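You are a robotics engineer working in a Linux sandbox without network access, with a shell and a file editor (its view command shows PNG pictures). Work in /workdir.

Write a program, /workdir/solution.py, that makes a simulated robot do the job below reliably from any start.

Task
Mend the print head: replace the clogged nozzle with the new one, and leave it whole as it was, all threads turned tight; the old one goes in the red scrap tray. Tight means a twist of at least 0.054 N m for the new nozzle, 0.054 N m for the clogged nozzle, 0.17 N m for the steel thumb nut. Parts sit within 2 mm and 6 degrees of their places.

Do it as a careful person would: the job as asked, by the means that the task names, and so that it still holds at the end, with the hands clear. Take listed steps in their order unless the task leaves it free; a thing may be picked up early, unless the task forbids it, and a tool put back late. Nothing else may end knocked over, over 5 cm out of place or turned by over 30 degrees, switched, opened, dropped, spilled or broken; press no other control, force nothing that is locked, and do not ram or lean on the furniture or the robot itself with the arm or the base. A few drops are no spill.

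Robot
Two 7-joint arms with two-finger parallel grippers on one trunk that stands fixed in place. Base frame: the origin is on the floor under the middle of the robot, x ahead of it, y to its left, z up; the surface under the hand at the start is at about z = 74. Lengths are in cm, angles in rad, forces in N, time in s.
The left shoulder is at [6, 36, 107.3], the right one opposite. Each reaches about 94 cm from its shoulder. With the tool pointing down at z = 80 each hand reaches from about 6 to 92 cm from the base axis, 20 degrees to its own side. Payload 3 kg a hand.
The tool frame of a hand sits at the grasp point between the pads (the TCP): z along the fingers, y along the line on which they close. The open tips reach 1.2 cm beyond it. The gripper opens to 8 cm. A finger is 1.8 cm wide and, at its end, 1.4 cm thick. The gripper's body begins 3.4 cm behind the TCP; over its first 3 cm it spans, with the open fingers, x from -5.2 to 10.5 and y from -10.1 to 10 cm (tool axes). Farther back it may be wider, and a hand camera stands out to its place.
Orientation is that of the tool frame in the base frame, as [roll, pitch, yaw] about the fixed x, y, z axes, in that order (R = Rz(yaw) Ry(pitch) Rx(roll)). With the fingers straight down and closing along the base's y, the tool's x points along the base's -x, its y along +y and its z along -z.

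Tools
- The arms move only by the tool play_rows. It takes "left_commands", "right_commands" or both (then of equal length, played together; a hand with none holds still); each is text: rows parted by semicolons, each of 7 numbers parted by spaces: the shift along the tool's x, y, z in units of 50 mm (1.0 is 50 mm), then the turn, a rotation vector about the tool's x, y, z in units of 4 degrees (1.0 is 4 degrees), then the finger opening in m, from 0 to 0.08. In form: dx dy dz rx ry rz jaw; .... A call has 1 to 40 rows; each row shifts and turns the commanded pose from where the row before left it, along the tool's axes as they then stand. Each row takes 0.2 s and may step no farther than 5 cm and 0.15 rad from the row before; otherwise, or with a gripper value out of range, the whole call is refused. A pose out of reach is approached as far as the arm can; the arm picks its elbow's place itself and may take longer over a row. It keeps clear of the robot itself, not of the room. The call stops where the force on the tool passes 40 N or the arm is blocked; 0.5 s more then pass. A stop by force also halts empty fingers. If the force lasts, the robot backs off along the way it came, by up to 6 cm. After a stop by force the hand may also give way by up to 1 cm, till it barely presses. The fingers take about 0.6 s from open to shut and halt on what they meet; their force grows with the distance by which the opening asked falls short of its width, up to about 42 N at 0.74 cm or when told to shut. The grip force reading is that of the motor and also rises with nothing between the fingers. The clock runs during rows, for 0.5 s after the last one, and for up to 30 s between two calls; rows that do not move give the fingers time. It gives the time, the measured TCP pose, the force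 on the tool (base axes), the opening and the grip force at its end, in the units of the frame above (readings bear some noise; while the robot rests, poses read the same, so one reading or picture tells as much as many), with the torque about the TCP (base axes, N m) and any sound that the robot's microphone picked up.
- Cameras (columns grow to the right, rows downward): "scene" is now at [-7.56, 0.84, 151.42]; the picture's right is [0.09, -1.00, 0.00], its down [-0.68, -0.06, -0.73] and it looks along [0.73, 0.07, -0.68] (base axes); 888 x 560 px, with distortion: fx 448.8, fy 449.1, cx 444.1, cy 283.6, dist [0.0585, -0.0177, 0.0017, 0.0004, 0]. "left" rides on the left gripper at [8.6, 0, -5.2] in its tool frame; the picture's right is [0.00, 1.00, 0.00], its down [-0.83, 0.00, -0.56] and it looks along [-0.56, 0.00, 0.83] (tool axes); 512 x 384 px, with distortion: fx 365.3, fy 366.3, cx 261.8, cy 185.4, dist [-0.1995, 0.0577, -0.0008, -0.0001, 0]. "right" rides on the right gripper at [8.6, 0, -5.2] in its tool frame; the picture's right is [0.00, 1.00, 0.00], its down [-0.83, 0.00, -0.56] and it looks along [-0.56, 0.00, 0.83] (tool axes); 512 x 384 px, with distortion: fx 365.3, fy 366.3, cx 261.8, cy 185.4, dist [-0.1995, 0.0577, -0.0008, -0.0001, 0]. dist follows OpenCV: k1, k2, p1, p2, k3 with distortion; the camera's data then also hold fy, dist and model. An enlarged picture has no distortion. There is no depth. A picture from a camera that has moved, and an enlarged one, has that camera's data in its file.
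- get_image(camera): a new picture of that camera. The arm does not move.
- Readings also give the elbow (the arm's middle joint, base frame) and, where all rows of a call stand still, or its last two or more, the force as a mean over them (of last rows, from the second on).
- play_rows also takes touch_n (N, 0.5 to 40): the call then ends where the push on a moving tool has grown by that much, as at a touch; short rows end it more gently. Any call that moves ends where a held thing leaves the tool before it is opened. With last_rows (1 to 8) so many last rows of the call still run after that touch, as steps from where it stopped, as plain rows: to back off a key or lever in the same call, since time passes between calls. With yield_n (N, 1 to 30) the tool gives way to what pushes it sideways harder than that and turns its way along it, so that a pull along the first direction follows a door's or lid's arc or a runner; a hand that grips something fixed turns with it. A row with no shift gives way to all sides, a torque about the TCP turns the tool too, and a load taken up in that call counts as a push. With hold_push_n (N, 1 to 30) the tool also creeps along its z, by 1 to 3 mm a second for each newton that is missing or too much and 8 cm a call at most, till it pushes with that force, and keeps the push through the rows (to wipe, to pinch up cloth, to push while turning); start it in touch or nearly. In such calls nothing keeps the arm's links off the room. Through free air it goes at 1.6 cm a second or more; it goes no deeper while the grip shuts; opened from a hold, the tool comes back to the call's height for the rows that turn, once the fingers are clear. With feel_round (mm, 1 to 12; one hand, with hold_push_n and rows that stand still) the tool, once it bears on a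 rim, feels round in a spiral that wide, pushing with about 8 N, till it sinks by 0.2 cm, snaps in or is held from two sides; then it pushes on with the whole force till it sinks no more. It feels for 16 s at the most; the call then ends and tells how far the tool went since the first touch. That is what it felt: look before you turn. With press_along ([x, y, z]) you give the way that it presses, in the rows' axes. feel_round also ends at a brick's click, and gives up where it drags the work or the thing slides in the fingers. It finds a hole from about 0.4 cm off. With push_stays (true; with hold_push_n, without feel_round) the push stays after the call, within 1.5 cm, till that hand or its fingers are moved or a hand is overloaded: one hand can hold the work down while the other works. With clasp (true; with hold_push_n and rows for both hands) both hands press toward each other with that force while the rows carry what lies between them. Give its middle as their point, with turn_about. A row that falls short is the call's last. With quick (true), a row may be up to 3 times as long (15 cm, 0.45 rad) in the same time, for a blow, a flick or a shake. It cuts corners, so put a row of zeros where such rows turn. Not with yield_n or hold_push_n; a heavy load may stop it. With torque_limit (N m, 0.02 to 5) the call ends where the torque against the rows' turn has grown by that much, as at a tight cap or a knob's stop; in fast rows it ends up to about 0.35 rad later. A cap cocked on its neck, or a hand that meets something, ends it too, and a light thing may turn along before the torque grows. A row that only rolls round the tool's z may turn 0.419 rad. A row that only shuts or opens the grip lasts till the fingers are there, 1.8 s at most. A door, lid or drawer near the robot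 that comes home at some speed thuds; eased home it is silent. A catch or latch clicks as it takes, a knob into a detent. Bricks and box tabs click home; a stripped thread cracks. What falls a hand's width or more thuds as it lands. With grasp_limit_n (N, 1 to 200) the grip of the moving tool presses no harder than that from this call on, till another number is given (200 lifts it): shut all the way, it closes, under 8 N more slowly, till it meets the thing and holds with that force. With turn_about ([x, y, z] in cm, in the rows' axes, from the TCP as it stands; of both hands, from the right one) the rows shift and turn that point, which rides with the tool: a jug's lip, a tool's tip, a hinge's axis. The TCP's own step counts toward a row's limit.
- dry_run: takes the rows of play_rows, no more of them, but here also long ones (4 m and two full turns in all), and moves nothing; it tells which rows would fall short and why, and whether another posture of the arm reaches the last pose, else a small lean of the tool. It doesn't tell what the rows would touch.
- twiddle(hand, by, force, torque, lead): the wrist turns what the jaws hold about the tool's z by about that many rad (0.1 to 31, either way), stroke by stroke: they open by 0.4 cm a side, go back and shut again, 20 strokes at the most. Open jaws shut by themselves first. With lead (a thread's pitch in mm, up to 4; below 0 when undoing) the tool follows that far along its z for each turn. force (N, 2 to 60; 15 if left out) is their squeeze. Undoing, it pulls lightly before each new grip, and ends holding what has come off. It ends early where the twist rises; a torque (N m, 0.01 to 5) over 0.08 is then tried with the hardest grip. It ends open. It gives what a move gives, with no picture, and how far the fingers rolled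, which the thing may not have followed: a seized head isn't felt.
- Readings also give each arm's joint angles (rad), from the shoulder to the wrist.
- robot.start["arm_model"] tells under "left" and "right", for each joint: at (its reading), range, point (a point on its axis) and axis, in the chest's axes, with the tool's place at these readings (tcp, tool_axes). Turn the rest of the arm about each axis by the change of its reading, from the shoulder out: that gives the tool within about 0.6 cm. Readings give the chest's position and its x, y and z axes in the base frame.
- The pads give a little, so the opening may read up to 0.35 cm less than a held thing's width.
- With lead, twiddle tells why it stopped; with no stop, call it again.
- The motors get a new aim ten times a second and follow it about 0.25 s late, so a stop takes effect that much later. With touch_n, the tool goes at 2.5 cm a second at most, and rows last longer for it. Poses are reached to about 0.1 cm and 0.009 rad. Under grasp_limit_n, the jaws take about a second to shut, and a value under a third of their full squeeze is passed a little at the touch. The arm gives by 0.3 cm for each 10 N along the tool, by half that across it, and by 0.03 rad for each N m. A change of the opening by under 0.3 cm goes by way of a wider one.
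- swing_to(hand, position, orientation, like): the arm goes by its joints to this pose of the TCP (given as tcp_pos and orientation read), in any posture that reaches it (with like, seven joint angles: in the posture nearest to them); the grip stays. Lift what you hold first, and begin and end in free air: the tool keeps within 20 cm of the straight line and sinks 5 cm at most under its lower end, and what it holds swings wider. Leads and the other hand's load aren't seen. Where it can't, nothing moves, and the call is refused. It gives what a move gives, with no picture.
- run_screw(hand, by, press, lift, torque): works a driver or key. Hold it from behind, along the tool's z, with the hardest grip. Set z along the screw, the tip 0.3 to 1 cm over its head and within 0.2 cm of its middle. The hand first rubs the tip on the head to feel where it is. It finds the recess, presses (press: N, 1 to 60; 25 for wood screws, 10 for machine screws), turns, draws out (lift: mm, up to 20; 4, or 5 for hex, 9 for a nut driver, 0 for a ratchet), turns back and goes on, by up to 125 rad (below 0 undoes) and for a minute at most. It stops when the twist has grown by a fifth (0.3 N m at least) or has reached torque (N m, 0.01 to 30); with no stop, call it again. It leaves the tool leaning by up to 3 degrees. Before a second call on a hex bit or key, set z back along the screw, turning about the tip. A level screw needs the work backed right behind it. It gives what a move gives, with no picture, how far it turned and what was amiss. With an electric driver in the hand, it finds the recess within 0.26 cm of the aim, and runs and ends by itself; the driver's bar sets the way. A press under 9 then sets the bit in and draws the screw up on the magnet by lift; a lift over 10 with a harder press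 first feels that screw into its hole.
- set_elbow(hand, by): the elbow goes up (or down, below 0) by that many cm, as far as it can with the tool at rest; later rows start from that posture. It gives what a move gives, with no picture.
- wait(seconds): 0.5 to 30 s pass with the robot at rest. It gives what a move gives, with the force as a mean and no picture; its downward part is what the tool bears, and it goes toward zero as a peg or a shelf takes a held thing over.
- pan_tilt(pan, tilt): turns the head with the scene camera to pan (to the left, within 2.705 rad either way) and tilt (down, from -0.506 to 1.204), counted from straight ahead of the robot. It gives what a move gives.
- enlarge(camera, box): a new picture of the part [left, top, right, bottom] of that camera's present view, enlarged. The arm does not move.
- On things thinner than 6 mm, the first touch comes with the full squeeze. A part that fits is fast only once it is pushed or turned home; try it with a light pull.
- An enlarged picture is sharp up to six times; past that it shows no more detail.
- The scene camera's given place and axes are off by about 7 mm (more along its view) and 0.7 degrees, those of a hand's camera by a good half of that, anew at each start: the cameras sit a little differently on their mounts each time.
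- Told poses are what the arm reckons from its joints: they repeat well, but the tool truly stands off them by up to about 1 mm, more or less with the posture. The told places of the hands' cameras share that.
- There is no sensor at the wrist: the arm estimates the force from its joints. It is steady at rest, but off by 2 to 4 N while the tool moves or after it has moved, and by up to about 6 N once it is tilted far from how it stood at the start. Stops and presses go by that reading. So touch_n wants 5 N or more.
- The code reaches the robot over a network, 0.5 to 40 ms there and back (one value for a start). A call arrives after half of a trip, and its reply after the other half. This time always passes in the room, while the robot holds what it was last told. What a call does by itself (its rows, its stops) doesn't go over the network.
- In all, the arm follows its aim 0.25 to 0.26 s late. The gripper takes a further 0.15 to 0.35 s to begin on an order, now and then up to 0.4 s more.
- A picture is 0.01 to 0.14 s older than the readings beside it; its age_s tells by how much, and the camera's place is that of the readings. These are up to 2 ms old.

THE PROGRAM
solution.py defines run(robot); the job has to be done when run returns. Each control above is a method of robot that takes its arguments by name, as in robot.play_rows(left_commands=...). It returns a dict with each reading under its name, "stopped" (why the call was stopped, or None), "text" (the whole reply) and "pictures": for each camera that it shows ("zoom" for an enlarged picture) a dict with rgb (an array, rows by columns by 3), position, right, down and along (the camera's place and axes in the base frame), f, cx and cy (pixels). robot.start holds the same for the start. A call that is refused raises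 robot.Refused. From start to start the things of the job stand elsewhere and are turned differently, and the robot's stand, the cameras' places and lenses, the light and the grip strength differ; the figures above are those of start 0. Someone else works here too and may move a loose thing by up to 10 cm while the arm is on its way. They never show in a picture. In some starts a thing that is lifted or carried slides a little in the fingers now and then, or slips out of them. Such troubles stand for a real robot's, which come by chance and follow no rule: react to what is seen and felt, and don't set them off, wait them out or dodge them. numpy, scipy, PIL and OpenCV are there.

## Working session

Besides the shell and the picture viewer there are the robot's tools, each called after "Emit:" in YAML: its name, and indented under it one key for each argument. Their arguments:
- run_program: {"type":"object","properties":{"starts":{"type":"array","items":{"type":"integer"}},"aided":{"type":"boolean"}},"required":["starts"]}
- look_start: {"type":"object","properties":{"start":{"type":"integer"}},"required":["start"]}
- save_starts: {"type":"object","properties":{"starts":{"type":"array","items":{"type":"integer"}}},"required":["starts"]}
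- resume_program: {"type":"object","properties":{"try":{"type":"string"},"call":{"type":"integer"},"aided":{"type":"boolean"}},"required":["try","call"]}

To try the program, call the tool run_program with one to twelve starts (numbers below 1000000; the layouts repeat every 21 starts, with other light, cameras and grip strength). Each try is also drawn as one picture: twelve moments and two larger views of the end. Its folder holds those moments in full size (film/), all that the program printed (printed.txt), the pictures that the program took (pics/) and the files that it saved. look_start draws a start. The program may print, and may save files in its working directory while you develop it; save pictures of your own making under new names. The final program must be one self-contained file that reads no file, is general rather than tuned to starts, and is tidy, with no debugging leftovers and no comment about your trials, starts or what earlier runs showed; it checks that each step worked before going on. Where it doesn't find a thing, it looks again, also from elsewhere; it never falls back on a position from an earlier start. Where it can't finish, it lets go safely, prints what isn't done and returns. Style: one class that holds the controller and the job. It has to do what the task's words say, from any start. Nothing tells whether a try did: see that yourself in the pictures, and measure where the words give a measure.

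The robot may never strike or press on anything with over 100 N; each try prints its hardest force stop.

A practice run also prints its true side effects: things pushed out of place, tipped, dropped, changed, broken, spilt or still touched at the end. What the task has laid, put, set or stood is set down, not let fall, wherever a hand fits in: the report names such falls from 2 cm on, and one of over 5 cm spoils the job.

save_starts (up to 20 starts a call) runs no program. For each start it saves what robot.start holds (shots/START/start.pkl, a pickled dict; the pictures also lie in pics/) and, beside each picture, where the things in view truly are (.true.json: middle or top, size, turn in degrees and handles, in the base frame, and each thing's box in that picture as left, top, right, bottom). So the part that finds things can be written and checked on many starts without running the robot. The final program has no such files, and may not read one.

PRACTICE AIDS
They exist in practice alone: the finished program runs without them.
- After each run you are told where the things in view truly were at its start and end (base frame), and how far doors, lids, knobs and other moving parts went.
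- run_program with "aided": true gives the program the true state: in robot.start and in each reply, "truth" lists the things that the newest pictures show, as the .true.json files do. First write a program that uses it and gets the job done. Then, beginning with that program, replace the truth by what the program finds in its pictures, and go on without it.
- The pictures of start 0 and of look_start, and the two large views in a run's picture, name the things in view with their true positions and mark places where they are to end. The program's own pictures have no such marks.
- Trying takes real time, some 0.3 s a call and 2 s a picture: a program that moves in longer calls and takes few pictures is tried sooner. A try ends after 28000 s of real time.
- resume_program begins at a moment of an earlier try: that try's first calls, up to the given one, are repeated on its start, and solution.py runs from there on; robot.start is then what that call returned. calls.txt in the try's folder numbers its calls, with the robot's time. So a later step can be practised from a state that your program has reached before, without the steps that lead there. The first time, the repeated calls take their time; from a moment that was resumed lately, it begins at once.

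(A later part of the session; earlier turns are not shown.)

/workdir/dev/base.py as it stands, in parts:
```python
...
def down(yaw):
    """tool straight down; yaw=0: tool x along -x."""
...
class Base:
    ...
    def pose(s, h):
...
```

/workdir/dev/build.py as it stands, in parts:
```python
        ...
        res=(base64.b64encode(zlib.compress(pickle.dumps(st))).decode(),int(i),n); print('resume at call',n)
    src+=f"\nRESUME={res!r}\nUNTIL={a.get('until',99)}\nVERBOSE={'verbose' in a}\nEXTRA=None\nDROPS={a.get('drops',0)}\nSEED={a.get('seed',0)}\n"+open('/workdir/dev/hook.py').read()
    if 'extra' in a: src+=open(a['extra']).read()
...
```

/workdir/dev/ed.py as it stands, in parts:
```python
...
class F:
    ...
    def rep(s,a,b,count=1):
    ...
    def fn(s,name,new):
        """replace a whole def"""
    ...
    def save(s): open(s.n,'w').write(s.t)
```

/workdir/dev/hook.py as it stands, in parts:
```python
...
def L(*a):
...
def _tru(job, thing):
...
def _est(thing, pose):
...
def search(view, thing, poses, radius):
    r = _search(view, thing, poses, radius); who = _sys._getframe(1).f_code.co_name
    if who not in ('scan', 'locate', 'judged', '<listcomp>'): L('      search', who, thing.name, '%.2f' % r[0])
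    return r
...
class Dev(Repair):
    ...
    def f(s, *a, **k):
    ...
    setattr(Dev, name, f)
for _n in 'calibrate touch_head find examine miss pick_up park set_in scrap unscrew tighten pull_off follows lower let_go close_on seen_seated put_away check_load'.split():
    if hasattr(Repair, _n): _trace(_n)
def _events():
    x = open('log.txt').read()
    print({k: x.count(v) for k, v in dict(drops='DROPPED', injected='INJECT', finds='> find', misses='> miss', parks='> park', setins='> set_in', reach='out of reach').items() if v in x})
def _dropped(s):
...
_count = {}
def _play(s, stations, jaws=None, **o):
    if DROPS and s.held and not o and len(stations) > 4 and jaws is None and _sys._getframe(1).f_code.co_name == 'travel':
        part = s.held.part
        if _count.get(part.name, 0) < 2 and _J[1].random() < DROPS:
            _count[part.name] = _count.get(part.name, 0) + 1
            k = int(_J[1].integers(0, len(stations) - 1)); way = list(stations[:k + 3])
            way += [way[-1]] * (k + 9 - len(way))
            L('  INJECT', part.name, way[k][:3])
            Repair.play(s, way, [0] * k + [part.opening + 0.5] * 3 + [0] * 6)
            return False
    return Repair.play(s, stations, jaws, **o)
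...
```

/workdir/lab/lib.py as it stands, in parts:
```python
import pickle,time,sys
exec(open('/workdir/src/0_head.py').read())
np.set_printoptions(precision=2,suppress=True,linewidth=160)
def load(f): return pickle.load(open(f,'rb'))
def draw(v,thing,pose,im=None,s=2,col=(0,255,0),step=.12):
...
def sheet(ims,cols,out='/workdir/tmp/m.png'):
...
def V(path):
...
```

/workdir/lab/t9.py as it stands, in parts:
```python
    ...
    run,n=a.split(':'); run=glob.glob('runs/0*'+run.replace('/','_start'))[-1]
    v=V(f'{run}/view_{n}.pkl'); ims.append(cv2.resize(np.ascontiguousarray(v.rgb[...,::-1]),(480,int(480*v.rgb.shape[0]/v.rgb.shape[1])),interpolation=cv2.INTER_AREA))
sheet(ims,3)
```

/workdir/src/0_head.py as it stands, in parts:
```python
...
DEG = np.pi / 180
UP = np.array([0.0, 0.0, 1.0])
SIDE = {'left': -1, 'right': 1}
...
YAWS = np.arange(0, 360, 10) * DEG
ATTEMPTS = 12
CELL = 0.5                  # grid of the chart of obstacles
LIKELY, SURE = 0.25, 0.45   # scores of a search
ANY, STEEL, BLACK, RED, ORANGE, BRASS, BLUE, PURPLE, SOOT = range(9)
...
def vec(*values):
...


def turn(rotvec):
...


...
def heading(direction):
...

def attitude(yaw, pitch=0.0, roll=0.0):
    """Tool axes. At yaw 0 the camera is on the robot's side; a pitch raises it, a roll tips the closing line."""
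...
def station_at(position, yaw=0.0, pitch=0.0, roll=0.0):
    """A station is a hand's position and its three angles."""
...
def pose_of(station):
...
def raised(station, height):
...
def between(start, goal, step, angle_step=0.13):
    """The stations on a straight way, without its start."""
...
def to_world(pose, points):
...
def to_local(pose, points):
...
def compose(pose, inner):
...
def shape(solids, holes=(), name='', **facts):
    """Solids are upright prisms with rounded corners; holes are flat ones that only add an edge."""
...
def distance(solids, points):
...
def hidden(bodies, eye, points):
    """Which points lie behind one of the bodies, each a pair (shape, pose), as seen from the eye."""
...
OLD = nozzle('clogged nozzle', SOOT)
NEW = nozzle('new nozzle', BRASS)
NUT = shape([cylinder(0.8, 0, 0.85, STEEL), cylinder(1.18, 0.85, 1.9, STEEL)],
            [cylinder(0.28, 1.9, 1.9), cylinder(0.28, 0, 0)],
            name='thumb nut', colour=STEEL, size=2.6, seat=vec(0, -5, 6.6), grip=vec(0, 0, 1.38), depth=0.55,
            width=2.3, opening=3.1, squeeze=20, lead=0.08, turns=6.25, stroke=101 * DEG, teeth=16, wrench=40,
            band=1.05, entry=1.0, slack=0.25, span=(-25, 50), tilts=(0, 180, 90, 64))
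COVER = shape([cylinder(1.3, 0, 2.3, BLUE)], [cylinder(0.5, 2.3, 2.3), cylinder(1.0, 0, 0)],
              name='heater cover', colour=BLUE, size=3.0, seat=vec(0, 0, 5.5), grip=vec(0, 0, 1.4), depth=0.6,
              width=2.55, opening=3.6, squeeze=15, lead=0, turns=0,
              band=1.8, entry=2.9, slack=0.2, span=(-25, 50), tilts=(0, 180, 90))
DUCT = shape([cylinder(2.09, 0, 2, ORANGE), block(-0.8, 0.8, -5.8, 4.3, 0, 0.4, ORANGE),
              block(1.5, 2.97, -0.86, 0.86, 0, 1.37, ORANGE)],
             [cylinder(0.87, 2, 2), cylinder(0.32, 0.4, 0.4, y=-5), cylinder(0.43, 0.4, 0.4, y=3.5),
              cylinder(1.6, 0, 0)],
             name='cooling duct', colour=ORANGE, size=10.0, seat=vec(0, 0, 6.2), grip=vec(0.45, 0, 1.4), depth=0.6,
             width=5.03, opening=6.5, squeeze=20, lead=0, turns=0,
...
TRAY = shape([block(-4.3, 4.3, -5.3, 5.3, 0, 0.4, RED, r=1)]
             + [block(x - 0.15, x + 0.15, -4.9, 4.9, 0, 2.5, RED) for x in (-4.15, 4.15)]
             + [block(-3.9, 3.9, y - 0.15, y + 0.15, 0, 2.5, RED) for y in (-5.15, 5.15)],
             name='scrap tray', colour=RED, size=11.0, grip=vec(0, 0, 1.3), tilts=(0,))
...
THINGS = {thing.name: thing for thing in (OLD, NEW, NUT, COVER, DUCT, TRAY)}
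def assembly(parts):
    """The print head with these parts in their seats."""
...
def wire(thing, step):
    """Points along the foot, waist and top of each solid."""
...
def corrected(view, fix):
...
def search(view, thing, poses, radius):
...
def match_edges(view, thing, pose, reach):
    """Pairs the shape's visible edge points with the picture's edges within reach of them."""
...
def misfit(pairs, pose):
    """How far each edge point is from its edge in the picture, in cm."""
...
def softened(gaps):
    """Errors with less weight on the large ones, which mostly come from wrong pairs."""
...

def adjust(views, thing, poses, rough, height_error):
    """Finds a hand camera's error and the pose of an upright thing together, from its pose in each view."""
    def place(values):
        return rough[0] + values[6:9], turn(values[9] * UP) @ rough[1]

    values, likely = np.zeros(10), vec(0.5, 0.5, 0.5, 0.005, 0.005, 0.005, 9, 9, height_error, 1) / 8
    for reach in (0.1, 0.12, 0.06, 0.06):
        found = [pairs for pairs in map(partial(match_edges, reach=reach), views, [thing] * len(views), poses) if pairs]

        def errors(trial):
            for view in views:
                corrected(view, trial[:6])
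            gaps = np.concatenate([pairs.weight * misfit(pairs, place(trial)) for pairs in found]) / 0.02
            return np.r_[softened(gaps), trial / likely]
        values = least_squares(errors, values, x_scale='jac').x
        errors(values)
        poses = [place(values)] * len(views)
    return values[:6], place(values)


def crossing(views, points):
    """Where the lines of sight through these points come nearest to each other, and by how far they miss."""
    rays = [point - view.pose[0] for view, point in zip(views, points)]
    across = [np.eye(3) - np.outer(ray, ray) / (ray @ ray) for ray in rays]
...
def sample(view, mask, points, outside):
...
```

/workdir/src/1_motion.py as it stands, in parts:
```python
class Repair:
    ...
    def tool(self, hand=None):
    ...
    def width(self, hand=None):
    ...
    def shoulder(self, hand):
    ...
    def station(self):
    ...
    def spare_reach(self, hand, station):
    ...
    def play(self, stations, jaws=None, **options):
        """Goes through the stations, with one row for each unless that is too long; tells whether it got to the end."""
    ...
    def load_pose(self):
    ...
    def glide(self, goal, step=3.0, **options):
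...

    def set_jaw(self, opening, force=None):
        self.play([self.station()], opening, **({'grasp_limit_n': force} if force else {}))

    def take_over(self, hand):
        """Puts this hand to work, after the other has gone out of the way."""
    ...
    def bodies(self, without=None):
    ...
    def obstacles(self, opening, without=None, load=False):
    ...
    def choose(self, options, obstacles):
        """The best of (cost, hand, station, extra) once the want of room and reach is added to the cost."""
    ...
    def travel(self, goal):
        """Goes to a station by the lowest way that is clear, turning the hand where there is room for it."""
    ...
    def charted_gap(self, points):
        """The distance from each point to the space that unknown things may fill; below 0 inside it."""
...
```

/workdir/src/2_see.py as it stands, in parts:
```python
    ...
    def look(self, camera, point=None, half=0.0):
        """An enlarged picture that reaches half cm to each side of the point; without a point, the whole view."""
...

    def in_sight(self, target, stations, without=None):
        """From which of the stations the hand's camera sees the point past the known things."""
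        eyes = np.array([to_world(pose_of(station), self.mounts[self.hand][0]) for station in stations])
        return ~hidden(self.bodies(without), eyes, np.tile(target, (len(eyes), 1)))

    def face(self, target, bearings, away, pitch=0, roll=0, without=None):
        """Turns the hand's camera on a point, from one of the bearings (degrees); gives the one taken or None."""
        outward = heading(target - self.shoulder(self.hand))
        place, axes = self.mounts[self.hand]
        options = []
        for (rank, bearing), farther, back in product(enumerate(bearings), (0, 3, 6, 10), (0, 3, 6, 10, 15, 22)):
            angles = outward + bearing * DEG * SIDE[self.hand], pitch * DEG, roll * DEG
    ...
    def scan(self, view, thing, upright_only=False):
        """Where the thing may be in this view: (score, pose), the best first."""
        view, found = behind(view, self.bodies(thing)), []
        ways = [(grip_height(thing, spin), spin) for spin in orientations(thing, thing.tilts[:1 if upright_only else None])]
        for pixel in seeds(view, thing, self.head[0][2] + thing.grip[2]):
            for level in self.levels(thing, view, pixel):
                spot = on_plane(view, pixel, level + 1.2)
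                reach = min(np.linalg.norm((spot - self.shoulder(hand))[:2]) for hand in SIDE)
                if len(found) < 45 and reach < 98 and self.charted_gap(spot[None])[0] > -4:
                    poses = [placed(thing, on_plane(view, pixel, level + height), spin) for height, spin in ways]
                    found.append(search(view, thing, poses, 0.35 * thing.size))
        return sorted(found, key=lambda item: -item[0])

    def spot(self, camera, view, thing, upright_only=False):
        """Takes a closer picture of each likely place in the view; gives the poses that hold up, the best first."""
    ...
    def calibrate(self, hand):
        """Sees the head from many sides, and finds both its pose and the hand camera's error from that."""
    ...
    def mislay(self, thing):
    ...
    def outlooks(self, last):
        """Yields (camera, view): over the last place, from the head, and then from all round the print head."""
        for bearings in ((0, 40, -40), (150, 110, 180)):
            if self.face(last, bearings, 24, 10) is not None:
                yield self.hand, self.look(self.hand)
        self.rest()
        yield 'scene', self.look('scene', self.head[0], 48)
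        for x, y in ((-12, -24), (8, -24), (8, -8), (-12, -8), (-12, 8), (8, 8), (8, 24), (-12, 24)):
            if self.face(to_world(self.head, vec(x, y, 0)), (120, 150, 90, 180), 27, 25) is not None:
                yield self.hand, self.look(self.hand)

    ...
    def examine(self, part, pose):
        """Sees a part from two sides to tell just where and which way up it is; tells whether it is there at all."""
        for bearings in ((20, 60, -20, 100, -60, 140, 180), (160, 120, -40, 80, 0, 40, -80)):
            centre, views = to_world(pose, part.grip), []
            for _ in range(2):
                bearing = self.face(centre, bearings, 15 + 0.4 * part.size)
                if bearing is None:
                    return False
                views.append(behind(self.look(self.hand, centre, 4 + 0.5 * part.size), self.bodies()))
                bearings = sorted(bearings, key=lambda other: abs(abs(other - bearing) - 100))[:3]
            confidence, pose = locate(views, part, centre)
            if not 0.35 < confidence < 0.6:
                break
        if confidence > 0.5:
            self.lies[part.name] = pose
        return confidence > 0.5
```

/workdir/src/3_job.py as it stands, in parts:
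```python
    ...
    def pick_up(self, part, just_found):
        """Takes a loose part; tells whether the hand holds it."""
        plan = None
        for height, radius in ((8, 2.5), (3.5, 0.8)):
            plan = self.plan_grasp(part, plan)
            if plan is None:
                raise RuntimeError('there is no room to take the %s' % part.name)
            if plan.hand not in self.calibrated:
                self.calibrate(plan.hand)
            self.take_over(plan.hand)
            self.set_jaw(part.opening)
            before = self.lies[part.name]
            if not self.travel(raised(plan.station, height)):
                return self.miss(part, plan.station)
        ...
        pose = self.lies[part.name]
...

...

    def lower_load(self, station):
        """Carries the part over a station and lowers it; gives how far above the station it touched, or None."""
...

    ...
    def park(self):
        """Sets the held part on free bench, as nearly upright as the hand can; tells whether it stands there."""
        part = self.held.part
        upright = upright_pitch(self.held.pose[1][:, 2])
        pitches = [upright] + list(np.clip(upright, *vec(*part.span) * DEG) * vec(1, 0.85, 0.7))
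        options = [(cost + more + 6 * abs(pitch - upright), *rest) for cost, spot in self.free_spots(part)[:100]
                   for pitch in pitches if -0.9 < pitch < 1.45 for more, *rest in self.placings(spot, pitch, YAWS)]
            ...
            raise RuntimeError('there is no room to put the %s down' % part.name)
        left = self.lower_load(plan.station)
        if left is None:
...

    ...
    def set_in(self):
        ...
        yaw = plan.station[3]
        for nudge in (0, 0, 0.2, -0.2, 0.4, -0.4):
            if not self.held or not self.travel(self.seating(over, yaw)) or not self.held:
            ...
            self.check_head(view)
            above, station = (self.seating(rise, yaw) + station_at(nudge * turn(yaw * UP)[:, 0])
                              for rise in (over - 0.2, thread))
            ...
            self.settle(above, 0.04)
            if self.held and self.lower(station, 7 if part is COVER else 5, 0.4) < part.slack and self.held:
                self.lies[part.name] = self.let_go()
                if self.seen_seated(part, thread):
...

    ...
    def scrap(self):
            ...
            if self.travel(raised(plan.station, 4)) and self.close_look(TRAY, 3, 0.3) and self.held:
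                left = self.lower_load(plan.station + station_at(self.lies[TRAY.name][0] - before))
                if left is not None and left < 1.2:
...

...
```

View /workdir/tmp/m.png

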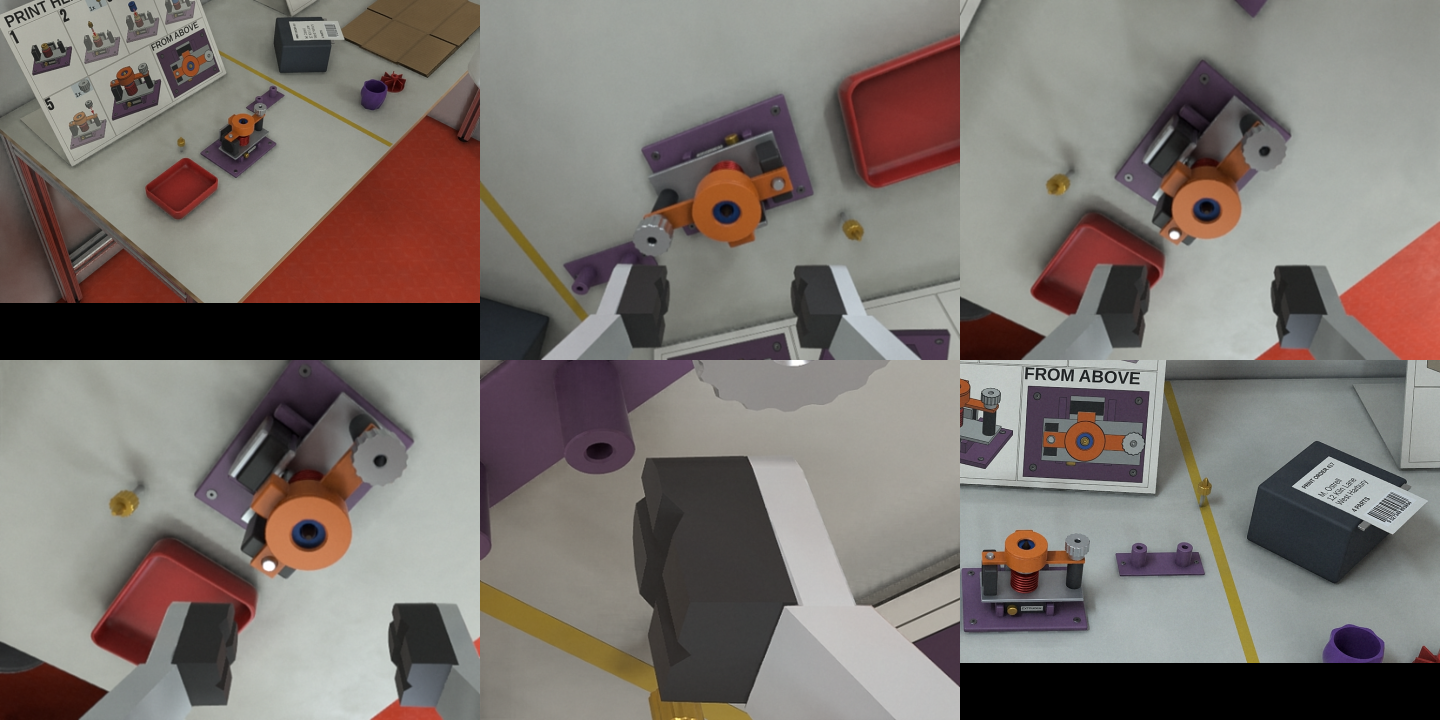

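```bash
cd /workdir && cat > lab/t10.py <<'EOF'
# bias of in-hand estimate relative to head estimate, tool axes
exec(open('/workdir/lab/lib.py').read())
import re,collections
TN={'thumb nut':'steel thumb nut','heater cover':'silicone heater cover'}
R=collections.defaultdict(list)
for run in sorted(sum([glob.glob('runs/'+a) for a in sys.argv[1:]],[])):
    try: log=open(run+'/log.txt').read()
    except: continue
    first=[load(f)['truth'] for f in sorted(glob.glob(run+'/view_*.pkl'),key=lambda f:int(f.split('_')[-1][:-4]))[:12]]
    H=next((t['silicone heater cover']['centre'] for t in first if 'silicone heater cover' in t),None)
    if H is None: continue
    for m in re.finditer(r'fit check_load (\w+ \w+) v(\d+) (\S+)',log):
        name,i=m.group(1),m.group(2); part=THINGS[name]
        try: h=load(f'{run}/fit_{i}_print.pkl'); p=load(f'{run}/fit_{i}_{name.split()[0]}.pkl'); d=load(f'{run}/view_{i}.pkl')
        except Exception as e: continue
        T=d['truth'].get(TN.get(name,name))
        if not T or d['tool'][2,2]>-0.95 or float(m.group(3))<0.75: continue
        c=lambda pose:to_world(pose,vec(0.45,-0.8,1) if part is DUCT else part.solids[:,7].max()/2*UP)
        herr=np.r_[h[2][0][:2]-H[:2],0]
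        R[name].append(np.r_[(c(p[2])-T['centre']-herr)@d['tool'],(c(p[1])-T['centre']-herr)@d['tool'],(c(p[2])-c(p[1]))@d['tool']])
    for k,nm in ((5,'nozzle'),(6,'cover'),(7,'duct'),(8,'nut')):
        s=re.search(r'== %d .*?(?=== %d|\Z)'%(k,k+1),log,re.S)
        if s: R['L'+nm].append([round(float(x),1) for x in re.findall(r'< lower (\S+)',s.group(0)) if abs(float(x))>0.15])
for k,v in R.items():
    if k[0]=='L': print(k,len(v),[x for x in v if x])
    else: v=np.array(v); print(k,len(v),'fit/prior/moved mean',v.mean(0),'\n   sd',v.std(0))
EOF
python3 lab/t10.py '023*' '024*' '025*'
```

```text
heater cover 15 fit/prior/moved mean [-0.12 -0.01  0.01 -0.11 -0.01  0.03 -0.01  0.   -0.02] 
   sd [0.03 0.04 0.04 0.06 0.07 0.05 0.05 0.05 0.04]
cooling duct 11 fit/prior/moved mean [-0.05 -0.01  0.06 -0.04  0.02  0.06 -0.01 -0.03 -0.  ] 
   sd [0.05 0.05 0.22 0.07 0.06 0.23 0.03 0.04 0.02]
thumb nut 8 fit/prior/moved mean [-0.03 -0.    0.02  0.07 -0.01 -0.01 -0.1   0.01  0.02] 
   sd [0.08 0.04 0.05 0.08 0.07 0.06 0.04 0.04 0.03]
Lnozzle 17 [[1.1, 1.1, 1.1, 0.8], [-0.2, -0.3], [1.7]]
Lcover 12 [[1.0], [0.9, 1.0, 1.0, 1.0, 0.9, 1.9]]
Lduct 12 [[-0.2]]
Lnut 12 [[-0.3]]
new nozzle 8 fit/prior/moved mean [-0.08 -0.02 -0.05 -0.07 -0.04 -0.05 -0.01  0.01  0.  ] 
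   sd [0.1  0.04 0.07 0.1  0.06 0.07 0.03 0.05 0.05]
```

```bash
cd /workdir && cat > lab/t11.py <<'EOF'
exec(open('/workdir/lab/lib.py').read())
ims=[]
for a in sys.argv[1:]:
    run,n,name=a.split(':'); run=glob.glob('runs/0*'+run.replace('/','_start'))[-1]
    v=V(f'{run}/view_{n}.pkl'); thing,p0,p,_,_,v.pose,v.blockers=load(f'{run}/fit_{n}_{name}.pkl')
    im=draw(v,thing,p,s=2,step=.08)
    try:
        h=load(f'{run}/fit_{n}_print.pkl'); v.blockers=h[6]; draw(v,h[0],h[2],im,col=(255,0,255),step=.1)
    except: pass
    ims.append(cv2.resize(im,(760,570),interpolation=cv2.INTER_AREA))
sheet(ims,2)
EOF
python3 lab/t11.py 25/33:217:heater 25/33:210:heater
```

```text
(no output)
```

View /workdir/tmp/m.png

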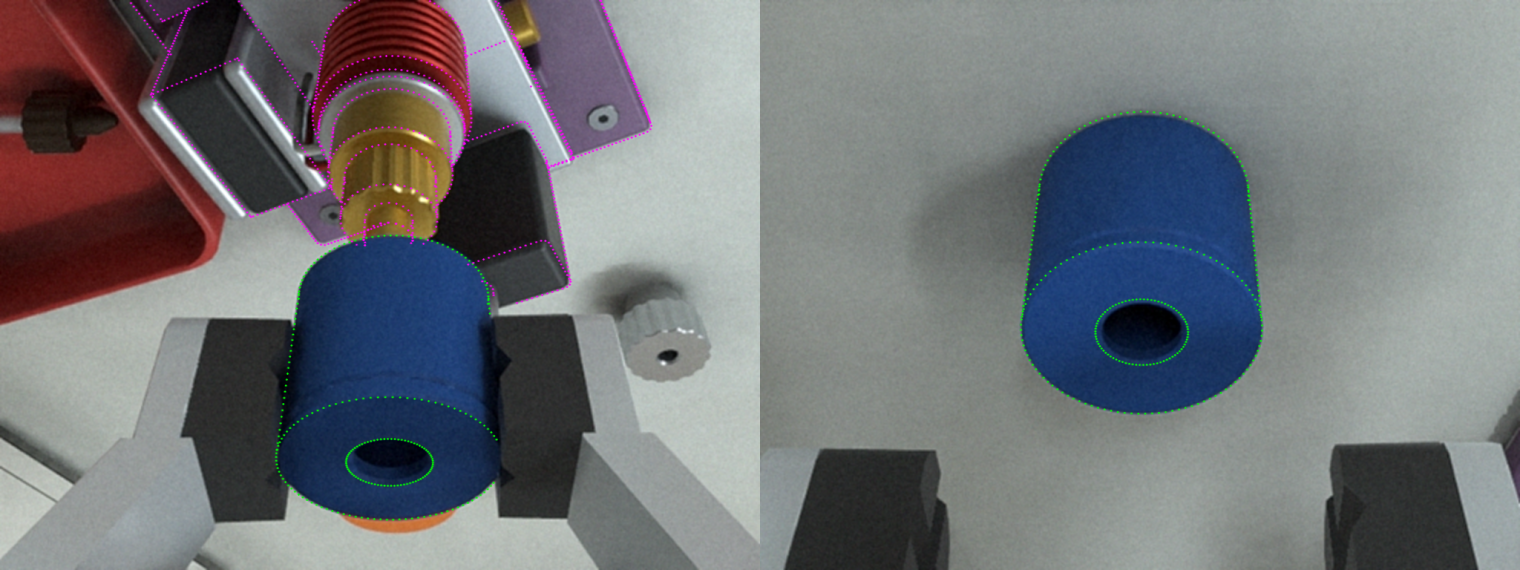

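```bash
cd /workdir && cat > lab/t12.py <<'EOF'
exec(open('/workdir/lab/lib.py').read())
import re,collections
TN={'thumb nut':'steel thumb nut','heater cover':'silicone heater cover'}
R=collections.defaultdict(list)
for run in sorted(sum([glob.glob('runs/'+a) for a in sys.argv[1:]],[])):
    try: log=open(run+'/log.txt').read()
    except: continue
    first=[load(f)['truth'] for f in sorted(glob.glob(run+'/view_*.pkl'),key=lambda f:int(f.split('_')[-1][:-4]))[:12]]
    H=next((t['silicone heater cover']['centre'] for t in first if 'silicone heater cover' in t),None)
    if H is None: continue
    for m in re.finditer(r'fit (\S+) (\w+ \w+) v(\d+) (\S+)',log):
        who,name,i=m.group(1),m.group(2),m.group(3)
        if who in('calibrate','find_head','tighten') or name=='scrap tray': continue
        try: p=load(f'{run}/fit_{i}_{name.split()[0]}.pkl'); d=load(f'{run}/view_{i}.pkl')
        except Exception as e: continue
        if d['tool'][2,2]>-0.95 or float(m.group(4))<0.7: continue
        if name=='print head': e=p[2][0]-np.r_[H[:2],74]; key=(d['who'],name)
        else:
            part=THINGS[name]; T=d['truth'].get(TN.get(name,name))
            if not T or T['tilt']>6: continue
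            e=to_world(p[2],vec(0.45,-0.8,1) if part is DUCT else part.solids[:,7].max()/2*UP)-T['centre']; key=(who,name)
            if who in('<genexpr>','close_look'): key=('look %d'%(d['told'][0][2]>88),name)
        if np.linalg.norm(e)<0.6: R[key].append(e@d['tool'])
for k,v in sorted(R.items()): v=np.array(v); print(k,len(v),v.mean(0),v.std(0))
EOF
python3 lab/t12.py '023*' '024*' '025*'
```

```text
('approach_seat', 'print head') 96 [-0.01  0.   -0.03] [0.08 0.08 0.04]
('check_load', 'cooling duct') 10 [-0.09 -0.03 -0.01] [0.08 0.07 0.05]
('check_load', 'heater cover') 16 [-0.12  0.03  0.02] [0.05 0.06 0.04]
('check_load', 'new nozzle') 8 [-0.08 -0.03 -0.05] [0.16 0.05 0.08]
('check_load', 'thumb nut') 9 [-0.1  -0.01  0.02] [0.08 0.06 0.05]
('look 0', 'cooling duct') 25 [-0.02  0.01 -0.06] [0.1  0.1  0.06]
('look 0', 'heater cover') 23 [-0.05 -0.02 -0.07] [0.13 0.07 0.04]
('look 0', 'new nozzle') 18 [-0.04 -0.05 -0.05] [0.15 0.07 0.06]
('look 0', 'thumb nut') 17 [-0.03  0.03 -0.07] [0.09 0.09 0.03]
('look 1', 'cooling duct') 22 [-0.04 -0.01 -0.03] [0.11 0.08 0.04]
('look 1', 'heater cover') 26 [-0.03 -0.04 -0.07] [0.1  0.08 0.03]
('look 1', 'new nozzle') 22 [-0.02 -0.02 -0.07] [0.12 0.08 0.06]
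('look 1', 'thumb nut') 21 [ 0.    0.02 -0.07] [0.07 0.06 0.03]
('seen_seated', 'cooling duct') 11 [-0.05 -0.01 -0.  ] [0.09 0.06 0.05]
('seen_seated', 'heater cover') 12 [-0.02 -0.01 -0.  ] [0.06 0.08 0.08]
('seen_seated', 'new nozzle') 23 [-0.01 -0.03 -0.05] [0.07 0.07 0.07]
('seen_seated', 'thumb nut') 20 [-0.02 -0.02 -0.03] [0.07 0.08 0.08]
('set_in', 'print head') 54 [-0.01 -0.01 -0.02] [0.07 0.08 0.03]
```

```bash
cd /workdir && cat > dev/x1.py <<'EOF'
_lower = Dev.lower
def lower(s, goal, touch, beyond=0.0):
    a = s.tool()[0] - goal[:3]; r = _lower(s, goal, touch, beyond); ax = s.tool()[1]
    if s.held:
        s.look(s.hand, s.load_pose()[0], 5)
        L('   XX lower', s.held.part.name, 'start err', a @ ax * [1, 1, 0], 'end err', (s.tool()[0] - goal[:3]) @ ax, 'true', _tru(s, s.held.part), 'believed', _est(s.held.part, s.load_pose()))
    return r
Dev.lower = lower
EOF
python3 dev/build.py resume=runs/025_start33:6 until=7 extra=dev/x1.py
```

```text
resume at call 203
```

Emit:
resume_program:
  try: "025_start33"
  call: 203
  aided: true

```text
start 33: the program ran to its end; ended at 528 s after 93 calls; force stops 0; side effects: none; picture: runs/026_start33/film.png
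truly, at the start (base frame, cm): cooling duct middle [68.0, -9.4, 81.2], turned -45.0 degrees; new nozzle middle [85.3, -11.5, 76.0], turned 30.0 degrees; silicone heater cover middle [67.2, -9.2, 80.7], turned -45.0 degrees; steel thumb nut middle [70.7, -12.7, 81.5], turned -45.0 degrees; clogged nozzle middle [67.2, -9.2, 80.4], turned -45.0 degrees; red scrap tray top [75.8, -3.2, 74.4], turned 131.0 degrees; leaflet middle [85.4, 14.4, 87.3], turned -39.0 degrees
truly, at the end (base frame, cm): cooling duct middle [61.9, 7.4, 75.0], turned -80.0 degrees; new nozzle middle [67.2, -9.2, 80.4], turned 25.0 degrees; silicone heater cover middle [67.2, -9.2, 80.7], turned 55.0 degrees; steel thumb nut middle [56.5, -1.4, 74.9], turned 14.0 degrees; clogged nozzle middle [74.2, -3.5, 75.1], turned 110.0 degrees; red scrap tray top [75.8, -3.2, 74.4], turned 131.0 degrees; red scrap tray middle [75.8, -3.2, 75.2], turned 131.0 degrees; leaflet middle [85.4, 14.4, 87.3], turned -39.0 degrees; printed plant pot middle [80.6, -38.2, 76.4], turned -45.0 degrees; label feeder middle [97.9, -25.7, 77.7], turned 0.0 degrees; shipping label middle [97.9, -28.3, 81.5], turned 0.0 degrees; printed impeller middle [87.0, -44.6, 75.3], turned -25.0 degrees
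truly, parts that move: small shipping carton left top flap turns from 90 (shut) to 0 (open) degrees: 0 at the start, 0 to 0 on the way, 0 at the end; small shipping carton left wall turns from 90 (shut) to 0 (open) degrees: 2 at the start, 2 to 2 on the way, 2 at the end; small shipping carton left bottom flap turns from 90 (shut) to 0 (open) degrees: 0 at the start, 0 to 0 on the way, 0 at the end; small shipping carton front top flap turns from 90 (shut) to 0 (open) degrees: 0 at the start, 0 to 0 on the way, 0 at the end
{'parks': 1, 'setins': 2}
done #296 t528 real 113
```

```bash
cd /workdir && grep "XX\|  load" runs/026_start33/log.txt | sed 's/  */ /g' | cut -c1-200
```

```text
 load [67.08 -9.18 84.11] yaw 5 tilt 1.0
 XX lower heater cover start err [-0.09 0.02 -0. ] end err [ 0.05 0.02 -0.94] true ([67.2, -9.4, 81.6], 5.0, 1) believed [67.11 -9.33 81.61] yaw 5 tilt 0.2
 load [67.05 -9.24 84.03] yaw 5 tilt 0.3
 XX lower heater cover start err [ 0.01 -0.03 -0. ] end err [ 0.02 -0.02 -0.93] true ([67.2, -9.4, 81.6], 5.0, 2) believed [67.13 -9.31 81.6 ] yaw 5 tilt 0.4
 load [67.1 -9.26 84.03] yaw 5 tilt 0.6
 XX lower heater cover start err [-0.05 -0.01 -0. ] end err [-0.02 -0.04 -0.88] true ([67.2, -9.1, 81.6], 5.0, 0) believed [67.09 -9.05 81.55] yaw 5 tilt 0.2
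 load [67.07 -9.23 84.07] yaw 5 tilt 1.4
 XX lower heater cover start err [-0.1 0. -0. ] end err [-0.06 0.05 -0.94] true ([67.2, -9.5, 81.6], 5.0, 1) believed [67.13 -9.44 81.61] yaw 5 tilt 0.3
 load [67.1 -9.26 84.11] yaw 6 tilt 0.3
 XX lower heater cover start err [-0.13 0.02 -0. ] end err [-0.07 -0.01 -0.96] true ([67.1, -8.9, 81.7], 5.0, 0) believed [66.97 -8.85 81.63] yaw 5 tilt 0.3
 load [67.06 -9.3 84.07] yaw 5 tilt 1.3
 XX lower heater cover start err [-0.09 0. -0. ] end err [-0.08 0.02 -1.94] true ([67.3, -9.7, 82.6], 5.0, 1) believed [67.22 -9.63 82.61] yaw 5 tilt 0.2
 XX lower heater cover start err [-0.05 -0.04 -0. ] end err [ 0.02 -0.05 0.01] true ([72.6, -21.7, 75.2], 5.0, 2) believed [ 72.46 -21.62 75.16] yaw 5 tilt 0.7
 load [67. -9.2 84.12] yaw 55 tilt 1.0
 XX lower heater cover start err [-0.02 -0.01 -0. ] end err [-0.08 -0.01 0.03] true ([67.2, -9.2, 80.7], 55.0, 0) believed [67.08 -9.19 80.64] yaw 55 tilt 0.3
```

```bash
cd /workdir && cat > lab/t13.py <<'EOF'
exec(open('/workdir/lab/lib.py').read())
from multiprocessing import Pool
def one(run):
    fs=sorted(glob.glob(run+'/view_*.pkl'),key=lambda f:int(f.split('_')[-1][:-4]))[:24]
    vs=[v for v in map(V,fs) if v.d['who']=='calibrate'][:8]
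    n,st=load(run+'/state_1.pkl'); hand=vs[0].d['camera']; fix=st['fixes'][hand].copy(); pose=st['head']
    head=assembly([OLD,COVER,DUCT,NUT])
    for v in vs: corrected(v,fix)
    found=[match_edges(v,head,pose,0.08) for v in vs]
    out=[]
    for free in (0,1):
        def errors(t):
            for v in vs: corrected(v,t[:6])
            P=pose[0]+t[6:9],turn(t[9]*UP)@pose[1]@np.diag(1+free*t[[10,10,11]])
            return np.r_[softened(np.concatenate([p.weight*misfit(p,P) for p in found])/0.02),t[10:]]
        r=least_squares(errors,np.r_[fix,np.zeros(6)],x_scale='jac'); out.append((r.x,r.cost))
    a,b=out[0][0],out[1][0]
    return run[5:],a[:3]-fix[:3],a[8],b[:3]-fix[:3],(b[3:6]-fix[3:])/DEG,b[8],b[10:]*100,out[0][1]-out[1][1]
cv2.setNumThreads(1)
for r in Pool(2).map(one,[r for r in sorted(glob.glob('runs/025*')) if '35' not in r]): print(*[np.round(x,2) if not isinstance(x,str) else x for x in r])
EOF
python3 lab/t13.py
```

```text
025_start23 [-0.   -0.01  0.04] -0.04 [-0.05 -0.01  0.12] [-0.05  0.01  0.05] -0.04 [-0.62  0.05] 56.41
025_start26 [ 0.01 -0.01  0.11] -0.11 [-0.04 -0.    0.21] [-0.1  -0.06  0.14] -0.06 [-0.67 -0.52] 51.31
025_start28 [ 0.   -0.01 -0.06] 0.06 [-0.02 -0.01 -0.04] [-0.01 -0.01 -0.03] 0.09 [-0.3  -0.26] 20.84
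025_start29 [-0.02 -0.04  0.05] -0.05 [-0.05 -0.03  0.12] [ 0.01  0.03 -0.2 ] -0.05 [-0.59  0.13] 81.51
025_start31 [-0.01 -0.01 -0.1 ] 0.1 [-0.06  0.   -0.08] [ 0.04  0.04 -0.07] 0.15 [-0.54 -0.12] 54.59
025_start33 [-0.01 -0.03  0.03] -0.03 [-0.03 -0.03  0.07] [-0.11  0.01  0.05] -0.02 [-0.31 -0.09] 22.17
025_start36 [-0.   -0.01  0.13] -0.14 [-0.01 -0.01  0.18] [-0.07 -0.01  0.08] -0.09 [-0.29 -0.73] 20.66
025_start40 [0.01 0.   0.1 ] -0.09 [0.01 0.   0.08] [-0.03  0.    0.07] -0.11 [0.05 0.31] 8.51
025_start41 [ 0.   -0.01  0.01] -0.02 [ 0.02 -0.01  0.01] [-0.02 -0.   -0.04] -0.06 [0.23 0.3 ] 14.58
```

```bash
cd /workdir && cat > tmp/e.py <<'EOF'
exec(open('/workdir/dev/ed.py').read())
f=F('0_head.py')
f.fn('adjust','''
def adjust(views, thing, poses, rough, height_error):
    """Finds a hand camera's error and the pose of an upright thing together, from its pose in each view.

    The thing's breadth is left a little free, since rounded edges make it look narrower than its shape.
    """
    def place(values, breadth=1.0):
        return rough[0] + values[6:9], turn(values[9] * UP) @ rough[1] * [breadth, breadth, 1]

    values, likely = np.zeros(11), vec(0.5, 0.5, 0.5, 0.005, 0.005, 0.005, 9, 9, height_error, 1, 0.02) / 8
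    for reach in (0.1, 0.12, 0.06, 0.06):
        found = [pairs for pairs in map(partial(match_edges, reach=reach), views, [thing] * len(views), poses) if pairs]

        def errors(trial):
            for view in views:
                corrected(view, trial[:6])
            gaps = np.concatenate([pairs.weight * misfit(pairs, place(trial, 1 + trial[10])) for pairs in found])
            return np.r_[softened(gaps / 0.02), trial / likely]
        values = least_squares(errors, values, x_scale='jac').x
        errors(values)
        poses = [place(values)] * len(views)
    return values[:6], place(values)
''')
f.rep("LIKELY, SURE = 0.25, 0.45","LIKELY, SURE = 0.28, 0.45").save()
f=F('1_motion.py')
f.rep('''    def set_jaw(self''','''    def feel_in(self, goal):
        """Feels round with a part that bears on a rim and pushes it home; gives the height above the goal."""
        self.play([self.station()] * 2, hold_push_n=10, feel_round=3, press_along=(-UP @ self.tool()[1]).round(4).tolist())
        self.aim[self.hand] = self.tool()
        return self.tool()[0][2] - goal[2]

    def set_jaw(self''').save()
f=F('2_see.py')
f.rep("self.charted_gap(spot[None])[0] > -4:","self.charted_gap(spot[None])[0] > -3 - thing.size / 2:")
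f.fn('in_sight','''
    def in_sight(self, target, stations, without=None):
        """From which of the stations the hand's camera sees the point past the known things."""
        eyes = np.array([to_world(pose_of(station), self.mounts[self.hand][0]) for station in stations])
        return ~hidden(self.bodies(without), eyes, np.tile(target, (len(eyes), 1)))

    def in_frame(self, target, stations):
        """From which of the stations the point lies well within the hand camera's picture, above the fingers."""
        x, y, z = np.array([to_local(compose(pose_of(station), self.mounts[self.hand]), target) for station in stations]).T
        return (np.abs(x) < 0.45 * z) & (y > -0.35 * z) & (y < 0.15 * z)
''')
f.fn('face','''
    def face(self, target, bearings, away, pitch=0, roll=0):
        """Turns the hand's camera on a point, from one of the bearings (degrees); gives the one taken or None."""
        outward = heading(target - self.shoulder(self.hand))
        place, axes = self.mounts[self.hand]
        options = []
        for (rank, bearing), farther, back, lean in product(enumerate(bearings), (0, 3, 6, 10), (0, 3, 6, 10, 15), (0, 20)):
            angles = outward + bearing * DEG * SIDE[self.hand], pitch * DEG, roll * DEG
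            angles += lean * DEG * vec(0, -np.cos(bearing * DEG), -np.sin(bearing * DEG * SIDE[self.hand]))
            position = (target - attitude(*angles) @ (place + (away + farther) * axes[:, 2])
                        - back * turn(outward * UP)[:, 0])
            options.append((0.1 * (rank + farther + back + lean / 2), self.hand, station_at(position, *angles), bearing))
        stations = [option[2] for option in options]
        faults = 2.0 * ~self.in_sight(target, stations) + 30 * ~self.in_frame(target, stations)
        plan = self.choose([(cost + fault, *rest) for (cost, *rest), fault in zip(options, faults)],
                           self.obstacles(self.width(), load=True))
        return plan.extra if plan and plan.cost < 6 and plan.gap > 0.5 and self.travel(plan.station) else None

    def engage(self, hand):
        if hand not in self.calibrated:
            self.calibrate(hand)
        self.take_over(hand)

    def turn_to(self, point):
        """Puts the other hand to work if the point is out of this one's reach."""
        spare = {hand: self.spare_reach(hand, station_at(point)) for hand in SIDE}
        if not self.held and spare[self.hand] < min(-2, max(spare.values()) - 3):
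            self.engage(max(spare, key=spare.get))
''')
f.rep("""        for bearings in ((20, 60""","""        self.turn_to(to_world(pose, part.grip))
        for bearings in ((20, 60""")
f.rep("""        for bearings in ((0, 40, -40), (150, 110, 180)):
""","""        self.turn_to(last)
        for bearings in ((0, 40, -40), (150, 110, 180)):
""")
f.save()
f=F('3_job.py')
f.rep("""            if plan.hand not in self.calibrated:
                self.calibrate(plan.hand)
            self.take_over(plan.hand)
""","""            self.engage(plan.hand)
""")
f.fn('lower_load','''
    def lower_load(self, station, beyond):
        """Carries the part over a station and lowers it; gives how far above the station it stopped, or None."""
        if self.travel(raised(station, 1.5)) and self.held:
            left = self.lower(station, 5, beyond)
            if self.held:
                return left
        self.glide(raised(self.station(), 2), 1.0)
        return None
''')
f.rep("self.lower_load(plan.station)","self.lower_load(plan.station, 0.8)").rep("self.lies[TRAY.name][0] - before))","self.lies[TRAY.name][0] - before), 0.1)")
f.rep("for nudge in (0, 0, 0.2, -0.2, 0.4, -0.4):","for nudge in NUDGES:").rep("station_at(nudge * turn(yaw * UP)[:, 0])","station_at(turn(yaw * UP)[:, :2] @ nudge)")
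f.rep("""            if self.held and self.lower(station, 7 if part is COVER else 5, 0.4) < part.slack and self.held:
""","""            left = self.lower(station, 7 if part is COVER else 5, 0.4) if self.held else 0
            if self.held and not part.lead and part.slack < left < 1.3:
                left = self.feel_in(station)
            if self.held and left < part.slack:
""").save()
F('0_head.py').rep("ATTEMPTS = 12\n","ATTEMPTS = 12\nNUDGES = (0, 0), (0.12, 0), (-0.12, 0), (0, 0.1), (0, -0.1), (0.25, 0), (-0.25, 0), (0.4, 0)\n").save()
t=open('/workdir/dev/hook.py').read()
t=t.replace("follows lower let_go","follows lower feel_in let_go").replace("who = _sys._getframe(1).f_code.co_name\n    if who in ('judged'","who = _sys._getframe(1).f_code.co_name.replace('<genexpr>', 'look')\n    if who in ('judged'")
open('/workdir/dev/hook.py','w').write(t)
EOF
python3 tmp/e.py && cat > lab/t14.py <<'EOF'
exec(open('/workdir/lab/lib.py').read())
for b in (0,90,-90,180):
    a=vec(b*DEG,0,0)+20*DEG*vec(0,-np.cos(b*DEG),-np.sin(b*DEG)); print(b,attitude(*a)[:,2])
EOF
python3 lab/t14.py; python3 dev/build.py resume=runs/025_start33:6 until=7 extra=dev/x1.py verbose
```

```text
0 [ 0.34  0.   -0.94]
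90 [-0.34  0.   -0.94]
-90 [-0.34 -0.   -0.94]
180 [ 0.34 -0.   -0.94]
resume at call 203
```

Emit:
resume_program:
  try: "025_start33"
  call: 203
  aided: true

```text
start 33: the program ran to its end; ended at 451 s after 23 calls; force stops 0; side effects: none; picture: runs/027_start33/film.png
truly, at the start (base frame, cm): cooling duct middle [68.0, -9.4, 81.2], turned -45.0 degrees; new nozzle middle [85.3, -11.5, 76.0], turned 30.0 degrees; silicone heater cover middle [67.2, -9.2, 80.7], turned -45.0 degrees; steel thumb nut middle [70.7, -12.7, 81.5], turned -45.0 degrees; clogged nozzle middle [67.2, -9.2, 80.4], turned -45.0 degrees; red scrap tray top [75.8, -3.2, 74.4], turned 131.0 degrees; leaflet middle [85.4, 14.4, 87.3], turned -39.0 degrees
truly, at the end (base frame, cm): cooling duct middle [61.9, 7.4, 75.0], turned -80.0 degrees; new nozzle middle [67.2, -9.2, 80.4], turned 25.0 degrees; silicone heater cover middle [67.2, -9.2, 80.7], turned 5.0 degrees; steel thumb nut middle [56.5, -1.4, 74.9], turned 14.0 degrees; clogged nozzle middle [74.2, -3.5, 75.1], turned 110.0 degrees; red scrap tray top [75.8, -3.2, 74.4], turned 131.0 degrees; red scrap tray middle [75.8, -3.2, 75.2], turned 131.0 degrees; leaflet middle [85.4, 14.4, 87.3], turned -39.0 degrees; printed plant pot middle [80.6, -38.2, 76.4], turned -45.0 degrees; label feeder middle [97.9, -25.7, 77.7], turned 0.0 degrees; printed impeller middle [87.0, -44.6, 75.3], turned -25.0 degrees
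truly, parts that move: small shipping carton left wall turns from 90 (shut) to 0 (open) degrees: 2 at the start, 2 to 2 on the way, 2 at the end; small shipping carton left bottom flap turns from 90 (shut) to 0 (open) degrees: 0 at the start, 0 to 0 on the way, 0 at the end
{'setins': 1}
done #226 t451 real 28
```

```bash
cd /workdir && tail -14 runs/027_start33/log.txt | sed 's/  */ /g' | cut -c1-330; sed -i 's/-np.cos(bearing \* DEG), -np.sin(bearing \* DEG \* SIDE\[self.hand\]))/-np.cos(bearing * DEG), np.sin(bearing * DEG * SIDE[self.hand]))/' src/2_see.py; grep -n "angles +=" src/2_see.py
```

```text
 #220 t443 glide lower [67.16, -9.42, 82.46] F [-1.2, 1.7, 1.6] w 2.5 T 0.14 TOUCH 
 #221 t444 glide lower [67.16, -9.43, 82.46] F [-0.7, 1.0, 0.7] w 2.5 T 0.15 TOUCH 
 < lower 0.9270892900644299
 XX lower heater cover start err [-0.03 0.08 -0. ] end err [-0.01 0.07 -0.93] true ([67.1, -9.4, 81.6], 5.0, 1) believed [67.04 -9.29 81.6 ] yaw 5 tilt 0.2
 > feel_in #222 t444
 #223 t448 feel_in f [67.18, -9.26, 81.48] F [1.1, 1.5, 0.0] w 2.5 T 0.1 stopped in row 2 (right hand): it sank and bears again, or is held from two sides; the commanded pose is now the measured one {'heard': 'snap'}
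 < feel_in -0.05291070993555991
 > let_go #223 t448
 #224 t449 set_jaw let_go [67.18, -9.26, 81.49] F [1.3, 1.3, -0.3] w 3.6 T 0.1 
 #225 t451 glide let_go [67.16, -9.31, 84.95] F [0.4, 1.2, -0.7] w 3.6 T -0.03 
 > seen_seated #225 t451 heater cover
 fit seen_seated heater cover v226 0.95 moved [0. 0.01 0. ] [67.11 -9.27 80.67] yaw -45 tilt 1.8 TRUE ([67.2, -9.2, 80.7], 5.0, 0)
 < seen_seated True
 < set_in True
39:            angles += lean * DEG * vec(0, -np.cos(bearing * DEG), np.sin(bearing * DEG * SIDE[self.hand]))
```

```bash
cd /workdir && cat > tmp/e.py <<'EOF'
exec(open('/workdir/dev/ed.py').read())
f=F('1_motion.py')
f.fn('feel_in','''
    def press(self, stations, force, **options):
        """Goes through the stations while the tool keeps pushing down."""
        self.play(stations, hold_push_n=force, press_along=(-UP @ self.tool()[1]).round(4).tolist(), **options)
        self.aim[self.hand] = self.tool()
''').save()
f=F('3_job.py')
f.rep("""                left = self.feel_in(station)
""","""                self.press([self.station()] * 2, 10, feel_round=3)
                left = self.tool()[0][2] - station[2]
""")
f.rep("""            if plan is None:
                raise RuntimeError('there is no room to take the %s' % part.name)
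            self.engage""","""            if plan is None or len(self.misses) > 3:
                return self.drag(part)
            self.engage""")
f.rep('''    def lower_load(''','''    def drag(self, part):
        """Draws a part that the fingers do not get round toward open bench, with the shut fingertips on top of it."""
        pose, self.misses = self.lies[part.name], []
        top = np.r_[to_world(pose, part.grip)[:2], to_world(pose, wire(part, 0.3))[:, 2].max()]

        def openness(way):
            points = np.r_[top[:2], self.head[0][2] + 1.5] + np.outer(np.linspace(0.2, 1, 5), way)
            gaps = [distance(thing.solids, to_local(place, points)) for thing, place in self.bodies(part)]
            bare = sample(self.chart.view, self.chart.bare, points[None] + 2 * way - 1.5 * UP, 0)
            return np.min(gaps + [2 * self.charted_gap(points)], 0).mean() + 2 * bare.mean()

        way = max((5 * turn(yaw * UP)[:, 0] for yaw in YAWS), key=openness)
        leans = vec(0, -20, 20) * DEG
        plan = self.choose([(abs(pitch) + abs(roll) + 2 * aside + 2.5 * (hand != self.main), hand,
                             station_at(top + aside * way / 5 - 1.1 * attitude(yaw, pitch, roll)[:, 2], yaw, pitch, roll), None)
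                            for hand, yaw, pitch, roll, aside in product(SIDE, YAWS, leans, leans, (0, 0.5))],
                           self.obstacles(0.3, part))
        if plan is None or plan.gap < -0.1:
            raise RuntimeError('there is no room to take the %s' % part.name)
        self.engage(plan.hand)
        self.set_jaw(0.3)
        if self.travel(raised(plan.station, 3)) and abs(self.lower(plan.station, 5, 0.8)) < 0.7:
            self.press(between(self.station(), self.station() + station_at(way), 0.5), 6)
        self.glide(raised(self.station(), 4), 1.0)
        self.mislay(part)
        return False

    def lower_load(''')
f.rep("""        pitches = [upright] + list(np.clip(upright, *vec(*part.span) * DEG) * vec(1, 0.85, 0.7))
""","""        if part in (OLD, NEW):
            pitches = [upright, upright - np.sign(upright) * np.pi / 2]
        else:
            pitches = [upright, *np.clip(upright, *vec(*part.span) * DEG) * vec(1, 0.85, 0.7)]
""")
f.rep('''"""Sets the held part on free bench, as nearly upright as the hand can; tells whether it stands there."""''',
      '''"""Sets the held part on free bench and tells whether it stands there.

        Where the hand cannot stand it up, a nozzle is laid flat, and a stouter part is left to tip toward upright.
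        """''')
f.save()
t=open('/workdir/dev/hook.py').read()
t=t.replace("follows lower feel_in let_go","follows lower press drag let_go")
t=t.replace("def _play(s, stations, jaws=None, **o):\n","def _play(s, stations, jaws=None, **o):\n    if s.held and _sys._getframe(1).f_code.co_name == 'travel': L('    carry', s.held.part.name, len(stations), 'top %.0f' % max(x[2] for x in stations))\n")
t=t.replace("setins='> set_in',","setins='> set_in', drags='> drag', presses='> press',")
open('/workdir/dev/hook.py','w').write(t)
EOF
python3 tmp/e.py && python3 dev/build.py drops=0.3 seed=1
```

```text
(no output)
```

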